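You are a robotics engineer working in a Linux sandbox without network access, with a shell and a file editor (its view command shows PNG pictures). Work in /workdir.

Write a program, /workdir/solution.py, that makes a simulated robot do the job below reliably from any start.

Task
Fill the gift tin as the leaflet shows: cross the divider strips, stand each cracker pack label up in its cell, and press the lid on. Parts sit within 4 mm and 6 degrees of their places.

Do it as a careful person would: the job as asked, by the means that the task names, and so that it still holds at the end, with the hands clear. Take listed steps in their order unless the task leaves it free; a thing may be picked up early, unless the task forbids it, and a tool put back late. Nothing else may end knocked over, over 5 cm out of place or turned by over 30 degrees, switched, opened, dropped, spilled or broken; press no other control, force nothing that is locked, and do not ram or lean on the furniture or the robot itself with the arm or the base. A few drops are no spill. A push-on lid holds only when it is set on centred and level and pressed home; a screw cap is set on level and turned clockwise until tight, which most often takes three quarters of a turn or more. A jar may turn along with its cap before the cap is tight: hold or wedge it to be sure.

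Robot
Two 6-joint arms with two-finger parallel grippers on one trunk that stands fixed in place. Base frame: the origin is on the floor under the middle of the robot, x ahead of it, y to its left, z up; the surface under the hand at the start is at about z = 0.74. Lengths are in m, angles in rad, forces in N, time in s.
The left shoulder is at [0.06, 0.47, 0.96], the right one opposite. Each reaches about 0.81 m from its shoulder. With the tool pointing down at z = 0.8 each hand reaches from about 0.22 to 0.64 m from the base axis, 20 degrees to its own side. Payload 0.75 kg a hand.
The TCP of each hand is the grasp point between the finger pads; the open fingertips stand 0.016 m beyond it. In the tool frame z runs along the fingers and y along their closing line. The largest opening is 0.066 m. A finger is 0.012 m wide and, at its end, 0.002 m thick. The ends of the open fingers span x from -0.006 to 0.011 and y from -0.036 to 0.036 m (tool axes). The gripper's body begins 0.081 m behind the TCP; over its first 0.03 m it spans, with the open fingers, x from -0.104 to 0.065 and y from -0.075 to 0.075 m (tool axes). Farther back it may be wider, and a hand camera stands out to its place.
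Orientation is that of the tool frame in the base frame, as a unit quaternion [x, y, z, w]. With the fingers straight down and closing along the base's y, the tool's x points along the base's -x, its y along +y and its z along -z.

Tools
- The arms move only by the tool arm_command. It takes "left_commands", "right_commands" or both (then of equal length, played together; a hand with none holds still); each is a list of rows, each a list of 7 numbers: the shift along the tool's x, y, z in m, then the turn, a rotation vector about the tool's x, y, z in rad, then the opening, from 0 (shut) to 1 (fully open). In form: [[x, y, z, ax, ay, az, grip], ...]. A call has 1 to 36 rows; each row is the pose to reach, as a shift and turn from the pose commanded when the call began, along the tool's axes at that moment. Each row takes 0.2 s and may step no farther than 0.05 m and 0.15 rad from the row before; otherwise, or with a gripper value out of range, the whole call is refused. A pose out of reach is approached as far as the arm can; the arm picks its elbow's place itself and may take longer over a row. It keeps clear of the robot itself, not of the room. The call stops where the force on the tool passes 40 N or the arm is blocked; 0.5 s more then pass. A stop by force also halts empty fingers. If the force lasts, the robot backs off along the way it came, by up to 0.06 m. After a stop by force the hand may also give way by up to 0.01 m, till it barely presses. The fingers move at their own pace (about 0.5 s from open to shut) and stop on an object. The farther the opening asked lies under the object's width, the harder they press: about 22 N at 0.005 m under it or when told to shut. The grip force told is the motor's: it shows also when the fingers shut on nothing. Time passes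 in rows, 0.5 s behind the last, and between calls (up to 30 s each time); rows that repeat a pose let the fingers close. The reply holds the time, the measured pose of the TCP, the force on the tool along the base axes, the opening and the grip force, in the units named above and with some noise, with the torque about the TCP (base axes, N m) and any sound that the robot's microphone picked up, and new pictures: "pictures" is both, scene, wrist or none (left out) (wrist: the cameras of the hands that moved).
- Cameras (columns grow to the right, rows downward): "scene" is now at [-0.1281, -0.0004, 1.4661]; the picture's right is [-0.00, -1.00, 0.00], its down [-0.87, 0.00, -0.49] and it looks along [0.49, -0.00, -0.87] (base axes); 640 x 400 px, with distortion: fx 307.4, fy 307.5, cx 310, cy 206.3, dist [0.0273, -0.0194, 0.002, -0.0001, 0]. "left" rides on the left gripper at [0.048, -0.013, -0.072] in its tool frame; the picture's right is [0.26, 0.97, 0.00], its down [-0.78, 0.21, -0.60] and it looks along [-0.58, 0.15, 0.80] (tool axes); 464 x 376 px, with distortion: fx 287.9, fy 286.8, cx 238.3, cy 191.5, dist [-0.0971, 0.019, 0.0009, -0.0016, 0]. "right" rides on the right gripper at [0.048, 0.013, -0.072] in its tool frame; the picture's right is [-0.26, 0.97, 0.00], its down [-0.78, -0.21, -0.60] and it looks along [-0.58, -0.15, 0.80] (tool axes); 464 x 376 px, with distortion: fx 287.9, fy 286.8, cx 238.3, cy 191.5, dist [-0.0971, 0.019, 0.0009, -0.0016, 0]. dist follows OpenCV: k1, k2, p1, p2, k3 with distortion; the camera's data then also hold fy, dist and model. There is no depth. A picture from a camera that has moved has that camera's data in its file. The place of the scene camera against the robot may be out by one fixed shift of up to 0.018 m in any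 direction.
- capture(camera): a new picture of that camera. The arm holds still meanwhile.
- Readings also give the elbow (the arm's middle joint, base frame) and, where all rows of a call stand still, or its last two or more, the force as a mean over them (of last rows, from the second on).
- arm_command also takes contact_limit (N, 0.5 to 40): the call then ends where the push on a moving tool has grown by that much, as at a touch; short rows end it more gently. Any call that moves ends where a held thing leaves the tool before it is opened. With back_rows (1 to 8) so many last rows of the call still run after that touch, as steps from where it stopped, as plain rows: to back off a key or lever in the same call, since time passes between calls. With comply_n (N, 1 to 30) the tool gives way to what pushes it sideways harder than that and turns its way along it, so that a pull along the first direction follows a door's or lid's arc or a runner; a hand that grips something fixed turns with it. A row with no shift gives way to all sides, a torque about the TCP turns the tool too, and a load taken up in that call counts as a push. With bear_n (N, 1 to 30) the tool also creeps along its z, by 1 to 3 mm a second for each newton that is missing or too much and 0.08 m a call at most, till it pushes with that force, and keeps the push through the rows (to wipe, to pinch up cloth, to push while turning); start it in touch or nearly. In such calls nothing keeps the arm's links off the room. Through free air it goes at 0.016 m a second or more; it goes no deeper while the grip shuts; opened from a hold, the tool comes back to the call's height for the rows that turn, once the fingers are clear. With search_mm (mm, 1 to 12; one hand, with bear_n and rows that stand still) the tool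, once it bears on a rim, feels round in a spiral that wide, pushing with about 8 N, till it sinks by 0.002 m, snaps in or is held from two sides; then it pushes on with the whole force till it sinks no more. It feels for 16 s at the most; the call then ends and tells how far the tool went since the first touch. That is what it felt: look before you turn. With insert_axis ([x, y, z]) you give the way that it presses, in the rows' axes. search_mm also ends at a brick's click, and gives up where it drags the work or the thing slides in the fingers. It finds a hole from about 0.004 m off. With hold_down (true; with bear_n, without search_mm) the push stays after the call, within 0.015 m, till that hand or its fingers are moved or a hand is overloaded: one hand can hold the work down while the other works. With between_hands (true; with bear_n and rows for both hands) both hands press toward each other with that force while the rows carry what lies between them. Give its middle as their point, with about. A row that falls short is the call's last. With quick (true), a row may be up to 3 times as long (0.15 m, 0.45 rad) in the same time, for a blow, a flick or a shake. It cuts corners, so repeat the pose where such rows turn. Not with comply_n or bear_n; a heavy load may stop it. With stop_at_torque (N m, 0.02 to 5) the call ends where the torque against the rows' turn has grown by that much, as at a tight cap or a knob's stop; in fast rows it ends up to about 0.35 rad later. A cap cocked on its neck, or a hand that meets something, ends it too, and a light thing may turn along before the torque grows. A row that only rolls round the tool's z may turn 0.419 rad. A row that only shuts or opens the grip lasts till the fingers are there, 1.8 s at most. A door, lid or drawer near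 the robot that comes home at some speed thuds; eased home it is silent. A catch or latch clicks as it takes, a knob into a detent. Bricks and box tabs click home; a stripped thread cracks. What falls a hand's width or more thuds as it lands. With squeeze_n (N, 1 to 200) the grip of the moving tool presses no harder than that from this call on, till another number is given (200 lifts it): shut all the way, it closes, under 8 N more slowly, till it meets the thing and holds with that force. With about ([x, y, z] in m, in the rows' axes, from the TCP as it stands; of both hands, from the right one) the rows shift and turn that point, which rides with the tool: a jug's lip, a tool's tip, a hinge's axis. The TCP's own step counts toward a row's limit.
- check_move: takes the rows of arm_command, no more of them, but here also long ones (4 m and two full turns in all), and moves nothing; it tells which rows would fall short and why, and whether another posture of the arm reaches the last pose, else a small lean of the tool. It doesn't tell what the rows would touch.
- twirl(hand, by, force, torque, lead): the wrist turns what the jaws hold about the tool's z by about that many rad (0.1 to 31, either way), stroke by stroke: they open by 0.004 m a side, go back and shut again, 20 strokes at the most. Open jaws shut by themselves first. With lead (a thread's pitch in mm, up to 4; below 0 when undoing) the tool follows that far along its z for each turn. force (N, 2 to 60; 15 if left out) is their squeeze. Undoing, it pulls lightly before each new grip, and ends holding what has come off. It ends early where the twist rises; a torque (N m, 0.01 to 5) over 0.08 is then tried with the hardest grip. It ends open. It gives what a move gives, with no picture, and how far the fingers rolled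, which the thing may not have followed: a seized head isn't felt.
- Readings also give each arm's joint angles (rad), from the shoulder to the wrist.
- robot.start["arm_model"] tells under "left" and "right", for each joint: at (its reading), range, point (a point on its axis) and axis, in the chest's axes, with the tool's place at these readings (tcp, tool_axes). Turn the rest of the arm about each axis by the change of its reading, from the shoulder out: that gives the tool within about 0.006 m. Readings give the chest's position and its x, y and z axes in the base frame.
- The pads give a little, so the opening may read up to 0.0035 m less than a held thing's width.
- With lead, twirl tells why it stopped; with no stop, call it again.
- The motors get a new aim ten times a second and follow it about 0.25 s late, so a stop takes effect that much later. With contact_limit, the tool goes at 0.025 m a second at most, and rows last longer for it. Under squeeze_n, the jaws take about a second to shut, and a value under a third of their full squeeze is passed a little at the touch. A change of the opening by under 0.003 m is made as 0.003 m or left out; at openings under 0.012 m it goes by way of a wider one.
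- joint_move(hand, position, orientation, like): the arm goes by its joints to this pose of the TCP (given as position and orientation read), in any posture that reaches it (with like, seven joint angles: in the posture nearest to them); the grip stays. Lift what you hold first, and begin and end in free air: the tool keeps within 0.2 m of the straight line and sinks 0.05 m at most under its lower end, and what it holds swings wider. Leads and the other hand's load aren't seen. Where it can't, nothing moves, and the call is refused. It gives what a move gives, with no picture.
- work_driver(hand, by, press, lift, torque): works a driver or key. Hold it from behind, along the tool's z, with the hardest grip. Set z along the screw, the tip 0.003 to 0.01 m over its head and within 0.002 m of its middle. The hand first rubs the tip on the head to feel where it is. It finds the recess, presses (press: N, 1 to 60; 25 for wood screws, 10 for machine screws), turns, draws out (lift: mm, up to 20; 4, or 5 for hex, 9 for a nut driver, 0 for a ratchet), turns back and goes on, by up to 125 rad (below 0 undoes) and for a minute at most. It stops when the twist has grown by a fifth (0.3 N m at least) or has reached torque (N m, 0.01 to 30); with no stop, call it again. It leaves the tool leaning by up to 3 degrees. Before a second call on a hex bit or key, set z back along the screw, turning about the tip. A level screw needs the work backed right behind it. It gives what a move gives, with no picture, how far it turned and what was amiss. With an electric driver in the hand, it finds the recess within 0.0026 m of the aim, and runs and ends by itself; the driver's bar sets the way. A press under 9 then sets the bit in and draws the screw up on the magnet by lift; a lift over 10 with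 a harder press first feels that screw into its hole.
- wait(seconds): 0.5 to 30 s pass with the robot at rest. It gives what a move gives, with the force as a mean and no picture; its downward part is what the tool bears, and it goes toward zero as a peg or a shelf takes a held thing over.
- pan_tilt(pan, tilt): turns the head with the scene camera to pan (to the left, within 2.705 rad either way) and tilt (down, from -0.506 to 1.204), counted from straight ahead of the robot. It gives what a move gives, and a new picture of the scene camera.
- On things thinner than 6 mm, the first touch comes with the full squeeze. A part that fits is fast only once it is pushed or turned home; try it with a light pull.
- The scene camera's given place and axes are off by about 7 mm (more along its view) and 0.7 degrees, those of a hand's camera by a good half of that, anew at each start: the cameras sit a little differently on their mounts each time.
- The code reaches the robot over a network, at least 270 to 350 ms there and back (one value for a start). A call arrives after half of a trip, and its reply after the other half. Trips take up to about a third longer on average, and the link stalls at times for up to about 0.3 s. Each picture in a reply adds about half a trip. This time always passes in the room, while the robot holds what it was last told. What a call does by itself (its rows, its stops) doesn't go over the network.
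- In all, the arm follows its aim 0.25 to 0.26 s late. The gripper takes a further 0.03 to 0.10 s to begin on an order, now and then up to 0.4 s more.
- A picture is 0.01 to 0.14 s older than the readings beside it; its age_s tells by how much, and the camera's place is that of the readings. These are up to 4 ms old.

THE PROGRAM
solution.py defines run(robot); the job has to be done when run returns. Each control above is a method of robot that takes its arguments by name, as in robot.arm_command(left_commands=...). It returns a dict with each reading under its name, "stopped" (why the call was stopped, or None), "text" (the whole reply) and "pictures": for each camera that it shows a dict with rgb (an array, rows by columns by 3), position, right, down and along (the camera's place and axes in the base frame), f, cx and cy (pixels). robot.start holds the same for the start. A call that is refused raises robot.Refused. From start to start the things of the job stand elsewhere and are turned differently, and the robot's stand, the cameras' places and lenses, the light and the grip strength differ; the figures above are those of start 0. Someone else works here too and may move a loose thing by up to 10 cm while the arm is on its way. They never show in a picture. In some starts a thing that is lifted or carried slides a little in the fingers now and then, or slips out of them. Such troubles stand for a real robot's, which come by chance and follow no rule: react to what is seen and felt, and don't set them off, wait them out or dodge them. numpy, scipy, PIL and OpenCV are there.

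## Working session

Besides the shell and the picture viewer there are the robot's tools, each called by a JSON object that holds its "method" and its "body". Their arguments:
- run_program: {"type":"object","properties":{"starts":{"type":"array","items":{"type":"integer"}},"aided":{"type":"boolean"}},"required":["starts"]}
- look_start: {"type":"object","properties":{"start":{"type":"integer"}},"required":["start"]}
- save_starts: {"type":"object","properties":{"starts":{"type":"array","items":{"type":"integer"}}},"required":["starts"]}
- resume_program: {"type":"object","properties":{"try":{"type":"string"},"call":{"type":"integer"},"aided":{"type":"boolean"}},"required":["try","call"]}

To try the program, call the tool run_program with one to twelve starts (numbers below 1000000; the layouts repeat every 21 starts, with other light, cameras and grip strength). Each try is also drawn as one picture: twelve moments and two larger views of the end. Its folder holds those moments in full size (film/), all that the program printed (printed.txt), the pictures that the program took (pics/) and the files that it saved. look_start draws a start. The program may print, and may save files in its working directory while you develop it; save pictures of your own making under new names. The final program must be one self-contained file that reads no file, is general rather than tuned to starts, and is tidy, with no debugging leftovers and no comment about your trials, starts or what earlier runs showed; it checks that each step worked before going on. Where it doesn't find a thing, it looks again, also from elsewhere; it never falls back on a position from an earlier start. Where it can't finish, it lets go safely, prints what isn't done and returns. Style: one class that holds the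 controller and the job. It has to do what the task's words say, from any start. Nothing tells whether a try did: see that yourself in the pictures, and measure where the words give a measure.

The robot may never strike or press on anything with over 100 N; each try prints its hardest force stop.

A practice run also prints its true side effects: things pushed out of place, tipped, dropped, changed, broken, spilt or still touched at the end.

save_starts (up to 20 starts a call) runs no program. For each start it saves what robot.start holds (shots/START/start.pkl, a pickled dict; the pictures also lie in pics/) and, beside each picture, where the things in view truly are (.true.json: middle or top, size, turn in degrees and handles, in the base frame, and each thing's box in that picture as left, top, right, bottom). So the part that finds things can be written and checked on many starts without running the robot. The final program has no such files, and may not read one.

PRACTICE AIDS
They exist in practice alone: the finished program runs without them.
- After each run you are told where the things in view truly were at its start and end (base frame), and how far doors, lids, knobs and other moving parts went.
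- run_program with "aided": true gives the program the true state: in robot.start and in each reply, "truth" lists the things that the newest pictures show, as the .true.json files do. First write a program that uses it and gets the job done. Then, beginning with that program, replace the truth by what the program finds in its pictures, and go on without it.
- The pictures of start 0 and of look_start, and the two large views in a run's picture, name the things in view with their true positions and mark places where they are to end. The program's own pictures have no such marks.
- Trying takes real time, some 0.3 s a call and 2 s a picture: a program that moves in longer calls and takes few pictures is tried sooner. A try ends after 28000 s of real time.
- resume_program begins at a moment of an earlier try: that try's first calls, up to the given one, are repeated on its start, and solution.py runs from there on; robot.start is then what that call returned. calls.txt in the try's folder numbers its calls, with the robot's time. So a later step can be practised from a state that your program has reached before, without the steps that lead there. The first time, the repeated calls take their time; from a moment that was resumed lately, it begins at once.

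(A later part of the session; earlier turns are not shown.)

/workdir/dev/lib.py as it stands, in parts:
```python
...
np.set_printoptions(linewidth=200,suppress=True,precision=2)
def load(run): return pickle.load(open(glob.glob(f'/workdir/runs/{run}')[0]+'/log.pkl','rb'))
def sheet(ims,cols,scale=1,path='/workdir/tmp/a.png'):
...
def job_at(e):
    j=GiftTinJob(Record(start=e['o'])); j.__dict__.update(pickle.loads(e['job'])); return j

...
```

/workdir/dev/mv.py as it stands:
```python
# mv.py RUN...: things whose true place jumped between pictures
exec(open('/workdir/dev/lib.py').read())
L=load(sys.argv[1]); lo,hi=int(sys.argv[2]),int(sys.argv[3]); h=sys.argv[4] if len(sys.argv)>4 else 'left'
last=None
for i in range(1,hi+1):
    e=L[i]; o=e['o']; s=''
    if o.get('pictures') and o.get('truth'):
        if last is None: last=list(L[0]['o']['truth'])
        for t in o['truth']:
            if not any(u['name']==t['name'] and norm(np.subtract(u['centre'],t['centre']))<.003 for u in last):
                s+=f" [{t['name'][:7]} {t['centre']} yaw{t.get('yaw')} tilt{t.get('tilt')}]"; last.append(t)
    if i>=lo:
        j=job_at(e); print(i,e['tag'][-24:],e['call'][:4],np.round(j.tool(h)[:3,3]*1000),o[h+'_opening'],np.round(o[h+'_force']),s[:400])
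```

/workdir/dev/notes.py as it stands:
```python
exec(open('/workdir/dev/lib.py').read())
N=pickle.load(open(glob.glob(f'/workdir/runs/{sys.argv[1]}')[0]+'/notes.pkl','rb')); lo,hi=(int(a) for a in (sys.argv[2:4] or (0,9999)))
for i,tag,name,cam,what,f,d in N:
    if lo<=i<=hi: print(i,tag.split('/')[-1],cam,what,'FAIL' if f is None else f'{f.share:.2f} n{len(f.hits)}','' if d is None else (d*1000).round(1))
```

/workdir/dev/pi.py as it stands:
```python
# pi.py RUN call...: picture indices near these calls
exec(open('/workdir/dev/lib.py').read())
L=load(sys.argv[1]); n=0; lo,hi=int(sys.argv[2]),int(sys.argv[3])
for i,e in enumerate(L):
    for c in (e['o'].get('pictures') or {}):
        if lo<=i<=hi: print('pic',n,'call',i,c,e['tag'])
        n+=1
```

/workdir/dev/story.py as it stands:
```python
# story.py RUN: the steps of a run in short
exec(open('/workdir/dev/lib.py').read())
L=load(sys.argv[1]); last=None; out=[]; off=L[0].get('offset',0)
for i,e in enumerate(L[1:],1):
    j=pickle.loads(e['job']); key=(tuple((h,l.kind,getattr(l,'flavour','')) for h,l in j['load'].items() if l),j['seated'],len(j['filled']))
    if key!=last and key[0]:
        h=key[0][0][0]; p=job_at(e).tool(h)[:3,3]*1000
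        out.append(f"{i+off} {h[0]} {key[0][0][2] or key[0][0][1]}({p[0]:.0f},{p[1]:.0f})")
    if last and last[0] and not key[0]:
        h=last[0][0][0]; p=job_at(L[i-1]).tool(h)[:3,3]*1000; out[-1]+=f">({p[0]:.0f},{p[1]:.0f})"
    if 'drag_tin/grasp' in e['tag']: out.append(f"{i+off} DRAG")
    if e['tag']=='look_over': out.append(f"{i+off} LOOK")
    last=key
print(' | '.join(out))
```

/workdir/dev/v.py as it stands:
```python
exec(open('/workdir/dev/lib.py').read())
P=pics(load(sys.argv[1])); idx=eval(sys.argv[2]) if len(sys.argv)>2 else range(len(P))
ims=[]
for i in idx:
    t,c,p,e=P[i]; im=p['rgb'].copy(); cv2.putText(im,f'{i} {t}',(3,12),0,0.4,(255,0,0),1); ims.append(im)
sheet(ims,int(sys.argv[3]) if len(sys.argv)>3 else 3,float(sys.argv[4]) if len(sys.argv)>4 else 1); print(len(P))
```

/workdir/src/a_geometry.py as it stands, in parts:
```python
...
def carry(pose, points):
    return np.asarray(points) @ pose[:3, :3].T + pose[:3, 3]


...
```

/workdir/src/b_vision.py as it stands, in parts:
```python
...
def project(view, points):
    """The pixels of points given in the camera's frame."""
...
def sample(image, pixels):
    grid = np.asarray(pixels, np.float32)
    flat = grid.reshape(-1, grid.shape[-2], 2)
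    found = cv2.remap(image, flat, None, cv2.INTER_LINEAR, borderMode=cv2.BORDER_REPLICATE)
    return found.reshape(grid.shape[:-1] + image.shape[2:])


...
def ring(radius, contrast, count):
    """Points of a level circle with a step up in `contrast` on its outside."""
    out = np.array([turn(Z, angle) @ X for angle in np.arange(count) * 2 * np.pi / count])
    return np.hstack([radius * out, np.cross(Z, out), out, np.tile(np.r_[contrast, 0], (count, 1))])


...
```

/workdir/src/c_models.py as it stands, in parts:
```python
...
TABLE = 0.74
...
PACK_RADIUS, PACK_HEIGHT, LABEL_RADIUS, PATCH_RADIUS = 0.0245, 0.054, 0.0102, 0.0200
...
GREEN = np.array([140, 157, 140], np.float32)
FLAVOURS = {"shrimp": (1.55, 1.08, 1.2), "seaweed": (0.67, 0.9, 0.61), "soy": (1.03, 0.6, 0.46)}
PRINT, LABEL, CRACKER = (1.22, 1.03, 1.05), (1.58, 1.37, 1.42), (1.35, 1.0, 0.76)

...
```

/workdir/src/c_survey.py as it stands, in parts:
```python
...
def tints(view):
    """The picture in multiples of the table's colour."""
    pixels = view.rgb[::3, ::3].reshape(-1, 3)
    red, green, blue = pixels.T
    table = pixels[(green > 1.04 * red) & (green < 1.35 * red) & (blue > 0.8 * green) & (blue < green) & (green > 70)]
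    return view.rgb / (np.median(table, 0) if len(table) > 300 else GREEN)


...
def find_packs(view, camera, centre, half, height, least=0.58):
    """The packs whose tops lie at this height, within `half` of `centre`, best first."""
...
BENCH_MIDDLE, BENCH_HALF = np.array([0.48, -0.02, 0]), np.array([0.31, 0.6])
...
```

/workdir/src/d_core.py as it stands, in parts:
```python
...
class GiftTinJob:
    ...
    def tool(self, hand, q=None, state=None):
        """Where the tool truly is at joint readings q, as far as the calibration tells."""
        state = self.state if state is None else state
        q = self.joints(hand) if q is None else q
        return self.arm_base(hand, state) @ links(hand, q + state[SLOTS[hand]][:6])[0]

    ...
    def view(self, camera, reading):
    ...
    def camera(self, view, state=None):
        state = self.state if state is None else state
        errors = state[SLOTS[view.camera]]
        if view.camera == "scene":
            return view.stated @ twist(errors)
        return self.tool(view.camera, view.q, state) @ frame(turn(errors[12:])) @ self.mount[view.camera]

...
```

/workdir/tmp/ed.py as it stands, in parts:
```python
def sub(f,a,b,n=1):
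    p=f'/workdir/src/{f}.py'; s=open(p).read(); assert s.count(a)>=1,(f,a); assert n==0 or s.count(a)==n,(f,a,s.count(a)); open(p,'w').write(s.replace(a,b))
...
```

```bash
cd /workdir && python3 dev/story.py 031_start8; python3 dev/notes.py 031_start8 215 285; python3 dev/pi.py 031_start8 215 265; python3 dev/mv.py 031_start8 216 224 left | cut -c1-200
```

```text
4 LOOK | 28 l soy(356,27)>(400,482) | 48 r seaweed(466,58)>(283,-216) | 61 DRAG | 85 r strip(551,-207)>(264,17) | 119 r strip(550,-240)>(324,16) | 152 r strip(547,-309)>(299,39) | 191 r strip(550,-275)>(300,-19) | 225 LOOK | 244 LOOK | 264 LOOK | 283 l shrimp(445,172)>(294,7) | 306 l seaweed(690,255)>(292,61) | 326 l seaweed(583,147)>(294,-49) | 345 l seaweed(455,264)>(353,10) | 366 r seaweed(282,-209)>(231,8) | 399 l soy(608,250)>(352,-49) | 426 l soy(287,279)>(235,67) | 445 l soy(355,160)>(232,-51) | 467 l soy(401,481)>(352,70) | 487 r lid(395,-532)>(294,-88)
215 watch_tin left tin 0.91 n149 
225 look_over scene lid 0.92 n136 
225 look_over scene tin 0.83 n155 
227 study_tin left tin 0.98 n134 
230 study_tin left tin 0.96 n139 
233 study_tin right tin 0.89 n130 
236 study_tin right tin 0.77 n133 
239 take_pack left pack 0.97 n72 
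244 look_over scene lid 0.92 n136 
244 look_over scene tin 0.83 n155 
247 study_tin left tin 0.97 n133 
250 study_tin left tin 0.97 n139 
253 study_tin right tin 0.87 n139 
256 study_tin right tin 0.82 n133 
259 take_pack left pack 0.97 n72 
264 look_over scene lid 0.92 n136 
264 look_over scene tin 0.84 n155 
266 study_tin left tin 0.97 n134 
269 study_tin left tin 0.96 n139 
272 study_tin right tin 0.88 n130 
275 study_tin right tin 0.76 n135 
278 take_pack left pack 0.97 n72 
280 take_pack left pack 1.00 n72 
pic 36 call 215 left next_step/set_strip/watch_tin
pic 37 call 219 left next_step/set_pack/take_pack
pic 38 call 221 left next_step/set_pack/take_pack
pic 39 call 223 left next_step/set_pack/take_pack
pic 40 call 225 scene look_over
pic 41 call 227 left look_over/study_tin
pic 42 call 230 left look_over/study_tin
pic 43 call 233 right look_over/study_tin
pic 44 call 236 right look_over/study_tin
pic 45 call 239 left next_step/set_pack/take_pack
pic 46 call 241 left next_step/set_pack/take_pack
pic 47 call 244 scene look_over
pic 48 call 247 left look_over/study_tin
pic 49 call 250 left look_over/study_tin
pic 50 call 253 right look_over/study_tin
pic 51 call 256 right look_over/study_tin
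pic 52 call 259 left next_step/set_pack/take_pack
pic 53 call 261 left next_step/set_pack/take_pack
pic 54 call 264 scene look_over
216 set_strip/park/swing arm_ [ 293.  472. 1051.] 0.0659 [-5.  0. -3.] 
217 park/swing/jump join [ 293.  472. 1051.] 0.0659 [-3. -0. -2.] 
218 set_pack/take_pack/swing arm_ [507. 158. 885.] 0.0659 [ 6. -3.  0.] 
219 _step/set_pack/take_pack capt [507. 158. 885.] 0.0659 [ 6. -3.  0.] 
220 set_pack/take_pack/swing arm_ [432. 121. 894.] 0.0659 [ 6. -9. -0.] 
221 _step/set_pack/take_pack capt [432. 121. 894.] 0.0659 [ 6. -9. -0.] 
222 set_pack/take_pack/swing arm_ [511. 245. 890.] 0.0659 [-5.  1. -2.] 
223 _step/set_pack/take_pack capt [511. 245. 890.] 0.0659 [-5.  1. -2.] 
224 withdraw/park/swing arm_ [ 294.  472. 1052.] 0.0659 [3. 0. 1.] 
```

```bash
cd /workdir && python3 dev/story.py 031_start14; python3 dev/mv.py 031_start14 236 247 left | cut -c1-250; python3 dev/pi.py 031_start14 236 250; grep -E "^ *24[0-6]" runs/031_start14/calls.txt | cut -c1-200
```

```text
4 LOOK | 28 r soy(355,-134)>(277,-211) | 45 l seaweed(438,67)>(311,332) | 60 DRAG | 86 r strip(469,-232)>(264,14) | 118 r strip(478,-266)>(322,20) | 154 r strip(489,-333)>(301,43) | 190 r strip(483,-296)>(302,-17) | 226 l shrimp(341,144)>(299,12) | 244 l seaweed(559,79)>(441,27) | 249 LOOK | 268 l seaweed(486,36)>(357,14) | 288 l seaweed(312,328)>(297,-47) | 307 l seaweed(382,277)>(299,75) | 328 l seaweed(575,272)>(238,15) | 352 l soy(609,172)>(354,-43) | 372 l soy(479,152)>(241,73) | 398 r soy(280,-212)>(238,-46) | 423 l soy(704,170)>(308,267) | 436 l soy(312,269)>(355,72) | 460 r lid(421,-483)>(301,-83)
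236 step/set_pack/lower_pack capt [299.  12. 891.] 0.0659 [ 1.  0. -3.]  [shrimp  [0.299, 0.017, 0.771] yaw116.0 tilt0]
237 set_pack/take_pack/swing arm_ [549.  85. 883.] 0.0659 [ 6. -6.  0.] 
238 take_pack/swing/jump join [549.  85. 883.] 0.0659 [ 3. -3. -0.] 
239 _step/set_pack/take_pack capt [549.  85. 883.] 0.0659 [ 3. -3. -0.] 
240 set_pack/take_pack/glide arm_ [559.  79. 820.] 0.0659 [ 16. -15.  -2.] 
241 _step/set_pack/take_pack capt [559.  79. 820.] 0.0659 [ 16. -15.  -2.] 
242 set_pack/take_pack/glide arm_ [559.  79. 800.] 0.0659 [ 4. -5. -1.] 
243 take_pack/grasp/squeeze arm_ [559.  80. 800.] 0.0477 [ 5. -5.  0.] 
244 set_pack/take_pack/glide arm_ [559.  79. 878.] 0.0477 [ 0. -0. -2.] 
245 et_pack/lower_pack/swing arm_ [441.  27. 882.] 0.0144 [0. 2. 0.] 
246 aw_both/withdraw/squeeze arm_ [440.  27. 881.] 0.0263 [-9. 11. -2.] 
247 withdraw/park/swing arm_ [ 295.  464. 1052.] 0.0659 [-3.  0. -3.] 
pic 40 call 236 left next_step/set_pack/lower_pack
pic 41 call 239 left next_step/set_pack/take_pack
pic 42 call 241 left next_step/set_pack/take_pack
pic 43 call 249 scene look_over
240 768.5 s arm_command
241 768.8 s capture
242 772.1 s arm_command
243 775.4 s arm_command
244 779.2 s arm_command
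245 782.5 s arm_command
246 784.1 s arm_command
```

```bash
cd /workdir && python3 dev/v.py 031_start8 "[37,38,39,45,46,55]" 3 1; cat > tmp/t.py <<'E'
exec(open('/workdir/dev/lib.py').read())
L=load('031_start8')
for i in (219,239,241,259,261,278,280):
    j=job_at(L[i]); print(i,[t['centre'] for t in L[i]['o']['truth'] if 'shrimp' in t['name']],[p.top for p in j.packs if p.flavour=='shrimp'],j.tool('left')[:3,3])
L=load('031_start14')
for i in (239,249): print([(t['name'][:7],t['centre'],t['tilt']) for t in L[i]['o']['truth'] if 'seaweed' in t['name']])
print(L[245]['o']['text'][:600])
E
python3 tmp/t.py
```

```text
103
219 [[0.449, 0.171, 0.767]] [array([0.5 , 0.16, 0.79])] [0.51 0.16 0.88]
239 [[0.449, 0.171, 0.767]] [array([0.45, 0.17, 0.79])] [0.45 0.17 0.88]
241 [[0.449, 0.171, 0.767]] [array([0.44, 0.17, 0.79])] [0.45 0.17 0.82]
259 [[0.449, 0.171, 0.767]] [array([0.45, 0.17, 0.79])] [0.45 0.17 0.89]
261 [[0.449, 0.171, 0.767]] [array([0.44, 0.17, 0.79])] [0.44 0.17 0.82]
278 [[0.449, 0.171, 0.767]] [array([0.45, 0.17, 0.79])] [0.45 0.17 0.88]
280 [[0.449, 0.171, 0.767]] [array([0.44, 0.17, 0.79])] [0.44 0.17 0.82]
[('seaweed', [0.572, 0.273, 0.767], 0), ('seaweed', [0.381, 0.279, 0.767], 0), ('seaweed', [0.56, 0.08, 0.767], 0), ('seaweed', [0.312, 0.331, 0.767], 0)]
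[('seaweed', [0.572, 0.273, 0.767], 0), ('seaweed', [0.381, 0.279, 0.767], 0), ('seaweed', [0.486, 0.038, 0.767], 0), ('seaweed', [0.312, 0.331, 0.767], 0)]
time: 782.5
left_position: [0.4376, 0.0163, 0.8827]
left_orientation: [0.289, 0.939, -0.011, 0.188]
left_force: [0.0, 2.5, 0.4]
left_torque: [-0.28, -0.03, -0.06]
left_opening: 0.0144
left_grasp_force: 0.0
left_joint angles: [0.946, 0.702, 0.0, 1.148, -0.248, 0.986, 0.454]
left_elbow: [0.2001, 0.2759, 1.1511]
right_position: [0.2996, -0.4702, 1.0502]
right_orientation: [-0.002, 1.0, -0.001, 0.002]
right_force: [0.8, -0.5, 0.2]
right_torque: [0.02, -0.03, -0.01]
right_opening: 0.0659
right_grasp_force: 0.0
right_joint angles: [0.002, -0.394, 0.0, 1.998, -0.002, 1.536, -0.003]
right_elbow: [-0.0
```

View /workdir/tmp/a.png

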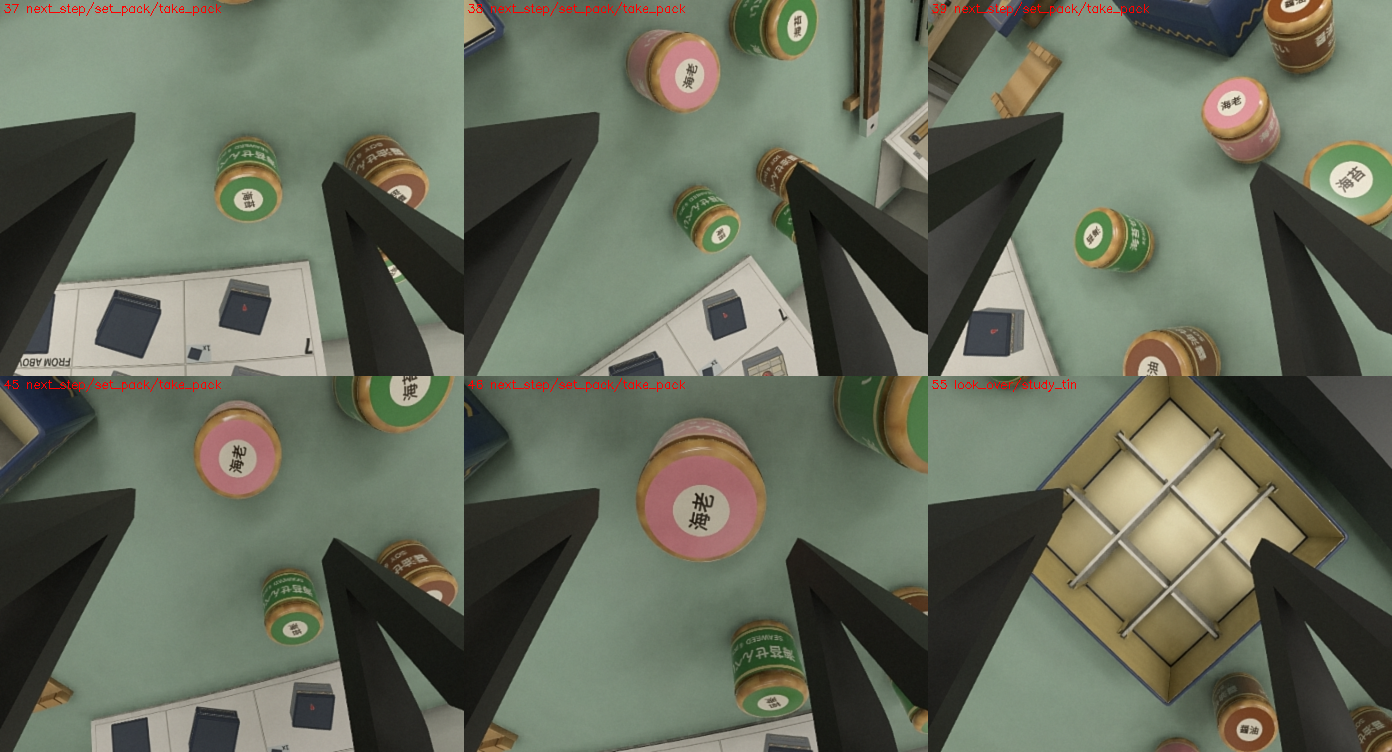

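```bash
cd /workdir && cat > tmp/t.py <<'E'
exec(open('/workdir/dev/lib.py').read())
L=load('031_start8')
for i in (239,241,261,280):
    j=job_at(L[i]); v=j.view('left',L[i]['o']); top=[p.top for p in j.packs if p.flavour=='shrimp'][0]
    print(i,[(p.flavour,p.top*1000,round(p.score,2)) for p in find_packs(v,j.camera(v),top,0.025,top[2],0.2)])
    t=tints(v); print(v.rgb[0,0]/t[0,0]); c=project(v,carry(inv(j.camera(v)),top+[0.015,0,0])).astype(int); print(t[c[1],c[0]])
E
python3 tmp/t.py
```

```text
239 [('shrimp', array([443.5, 173. , 794. ]), 0.61)]
[111. 127. 109.]
[1.56 0.91 1.08]
241 [('shrimp', array([443.62, 173.13, 794.  ]), 0.56)]
[106. 122. 104.]
[1.61 0.93 1.12]
261 [('shrimp', array([444.48, 173.05, 794.  ]), 0.58)]
[110. 126. 107.]
[1.6  0.94 1.12]
280 [('shrimp', array([444.36, 172.85, 794.  ]), 0.59)]
[105. 120. 102.]
[1.63 0.97 1.15]
```

```bash
cd /workdir && cat > tmp/col.py <<'E'
exec(open('/workdir/dev/lib.py').read())
import os
rows=[]
for r in sorted(os.listdir('/workdir/runs')):
    if r[:3] not in ('030','031'): continue
    L=load(r)
    for i,e in enumerate(L):
        if not e['o'].get('pictures') or 'job' not in e: continue
        if e['tag'].endswith('take_pack') or e['tag']=='look_over' and i<20:
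            j=job_at(e); cam=list(e['o']['pictures'])[0]; v=j.view(cam,e['o']); C=j.camera(v)
            if cam=='scene': 
                j=job_at(L[i+14]); C=j.camera(v); found=find_packs(v,C,BENCH_MIDDLE,BENCH_HALF,TABLE+PACK_HEIGHT,0.3)
            else: found=find_packs(v,C,j.tool(cam)[:3,3],0.06,TABLE+PACK_HEIGHT,0.3)[:3]
            t=tints(v)
            for p in found:
                tr=[u for u in e['o']['truth'] if 'pack' in u['name'] and norm(np.subtract(u['centre'][:2],p.top[:2]))<.02]
                ok=bool(tr) and tr[0]['name'].split()[0]==p.flavour
                cols=[np.median(sample(t,project(v,carry(inv(C),p.top+ring(rad,Z,24)[:,:3]))[None])[0],0) for rad in (0.003,0.0085,0.015,0.022)]
                rows.append((r,i,cam,p.flavour,ok,p.score,np.array(cols)))
pickle.dump(rows,open('/workdir/tmp/col.pkl','wb'))
for f in FLAVOURS:
  for sc in (True,False):
    R=[x for x in rows if x[3]==f and (x[2]=='scene')==sc]; g=[x for x in R if x[4]]; b=[x[5] for x in R if not x[4]]
    print(f,'scene' if sc else 'hand',len(g),np.percentile([x[5] for x in g],[0,5,25,50]),'false',np.sort(b)[-3:]); A=np.array([x[6] for x in g if x[5]>.5]); print('   ',' '.join(str(a) for a in np.median(A,0)),'sd',A[:,2].std(0))
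E
time python3 tmp/col.py
```

```text
shrimp scene 15 [0.75 0.77 0.8  0.82] false [0.44 0.45 0.46]
    [1.26 1.03 1.07] [1.64 1.26 1.38] [1.53 1.04 1.16] [1.31 1.01 0.95] sd [0.08 0.03 0.04]
shrimp hand 29 [0.56 0.58 0.63 0.71] false [0.31]
    [0.93 0.77 0.77] [1.56 1.34 1.39] [1.5  0.89 1.05] [1.29 0.93 0.71] sd [0.09 0.05 0.06]
seaweed scene 60 [0.83 0.87 0.9  0.91] false []
    [1.23 1.08 1.08] [1.34 1.31 1.24] [0.74 0.88 0.62] [1.14 1.03 0.87] sd [0.05 0.03 0.05]
seaweed hand 119 [0.45 0.76 0.86 0.88] false []
    [0.88 0.73 0.72] [1.49 1.29 1.34] [0.51 0.8  0.47] [1.23 0.91 0.71] sd [0.09 0.06 0.09]
soy scene 60 [0.84 0.86 0.88 0.91] false [0.44 0.45 0.45]
    [1.31 1.08 1.09] [1.51 1.18 1.17] [1.01 0.6  0.46] [1.25 0.97 0.86] sd [0.03 0.04 0.06]
soy hand 129 [0.37 0.67 0.76 0.8 ] false [0.31]
    [0.92 0.76 0.76] [1.53 1.3  1.32] [0.89 0.46 0.27] [1.23 0.91 0.7 ] sd [0.06 0.06 0.09]
real	0m24.381s
user	0m26.106s
sys	0m0.772s
```

```bash
cd /workdir && python3 - <<'E'
exec(open('/workdir/tmp/ed.py').read())
sub('src/c_models.py','''FLAVOURS = {"shrimp": (1.55, 1.08, 1.2), "seaweed": (0.67, 0.9, 0.61), "soy": (1.03, 0.6, 0.46)}
PRINT, LABEL, CRACKER = (1.22, 1.03, 1.05), (1.58, 1.37, 1.42), (1.35, 1.0, 0.76)''','''FLAVOURS = {"shrimp": (1.51, 0.93, 1.08), "seaweed": (0.57, 0.82, 0.51), "soy": (0.93, 0.5, 0.33)}
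PRINT, LABEL, CRACKER = (1.05, 0.88, 0.89), (1.56, 1.33, 1.37), (1.27, 0.95, 0.74)''')
E
cat tmp/ed.py; python3 tmp/col.py | grep -v sd
```

```text
def sub(f,a,b,n=1):
    p=f'/workdir/src/{f}.py'; s=open(p).read(); assert s.count(a)>=1,(f,a); assert n==0 or s.count(a)==n,(f,a,s.count(a)); open(p,'w').write(s.replace(a,b))
def method(f,name,new):
    import re
    p=f'/workdir/src/{f}.py'; s=open(p).read(); m=re.search(r'^( *)def '+name+r'\(.*?(?=^\1(?:def |# )|^\S|\Z)' if True else '',s,re.S|re.M)
    i=s.index('def '+name+'('); i=s.rfind('\n',0,i)+1; ind=len(s[i:])-len(s[i:].lstrip(' ')); lines=s[i:].split('\n'); k=1
    while k<len(lines) and (not lines[k].strip() or len(lines[k])-len(lines[k].lstrip(' '))>ind): k+=1
    while not lines[k-1].strip(): k-=1
    rest='\n'.join(lines[k:])
    open(p,'w').write(s[:i]+(new.strip('\n')+'\n'+rest if new.strip() else rest.lstrip('\n')))
shrimp scene 15 [0.75 0.77 0.8  0.82] false [0.44 0.45 0.46]
shrimp hand 29 [0.56 0.58 0.63 0.71] false [0.31]
seaweed scene 60 [0.83 0.87 0.9  0.91] false []
seaweed hand 119 [0.45 0.76 0.86 0.88] false []
soy scene 60 [0.84 0.86 0.88 0.91] false [0.44 0.45 0.45]
soy hand 129 [0.37 0.67 0.76 0.8 ] false [0.31]Traceback (most recent call last):
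  File "<stdin>", line 2, in <module>
  File "<string>", line 2, in sub
FileNotFoundError: [Errno 2] No such file or directory: '/workdir/src/src/c_models.py.py'
```

```bash
cd /workdir && python3 - <<'E'
exec(open('/workdir/tmp/ed.py').read())
sub('c_models','''FLAVOURS = {"shrimp": (1.55, 1.08, 1.2), "seaweed": (0.67, 0.9, 0.61), "soy": (1.03, 0.6, 0.46)}
PRINT, LABEL, CRACKER = (1.22, 1.03, 1.05), (1.58, 1.37, 1.42), (1.35, 1.0, 0.76)''','''FLAVOURS = {"shrimp": (1.51, 0.93, 1.08), "seaweed": (0.57, 0.82, 0.51), "soy": (0.93, 0.5, 0.33)}
PRINT, LABEL, CRACKER = (1.05, 0.88, 0.89), (1.56, 1.33, 1.37), (1.27, 0.95, 0.74)''')
E
python3 tmp/col.py | grep -v sd; python3 - <<'E'
import pickle
for x in pickle.load(open('/workdir/tmp/col.pkl','rb')):
    if x[4] and x[5]<.66: print(x[:4],round(x[5],2))
E
```

```text
shrimp scene 15 [0.71 0.71 0.8  0.83] false [0.34 0.34 0.35]
shrimp hand 29 [0.65 0.69 0.72 0.75] false []
seaweed scene 60 [0.79 0.86 0.9  0.91] false [0.34 0.35 0.36]
seaweed hand 119 [0.43 0.76 0.87 0.89] false []
soy scene 60 [0.74 0.79 0.86 0.9 ] false [0.35 0.36 0.39]
soy hand 129 [0.34 0.71 0.82 0.85] false []
('030_start2', 232, 'left', 'soy') 0.34
('030_start3', 326, 'left', 'soy') 0.35
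('031_start11', 273, 'left', 'seaweed') 0.43
('031_start15', 465, 'left', 'seaweed') 0.64
('031_start16', 275, 'left', 'shrimp') 0.65
('031_start8', 40, 'right', 'seaweed') 0.59
('031_start8', 223, 'left', 'seaweed') 0.58
('031_start8', 299, 'left', 'soy') 0.41
```

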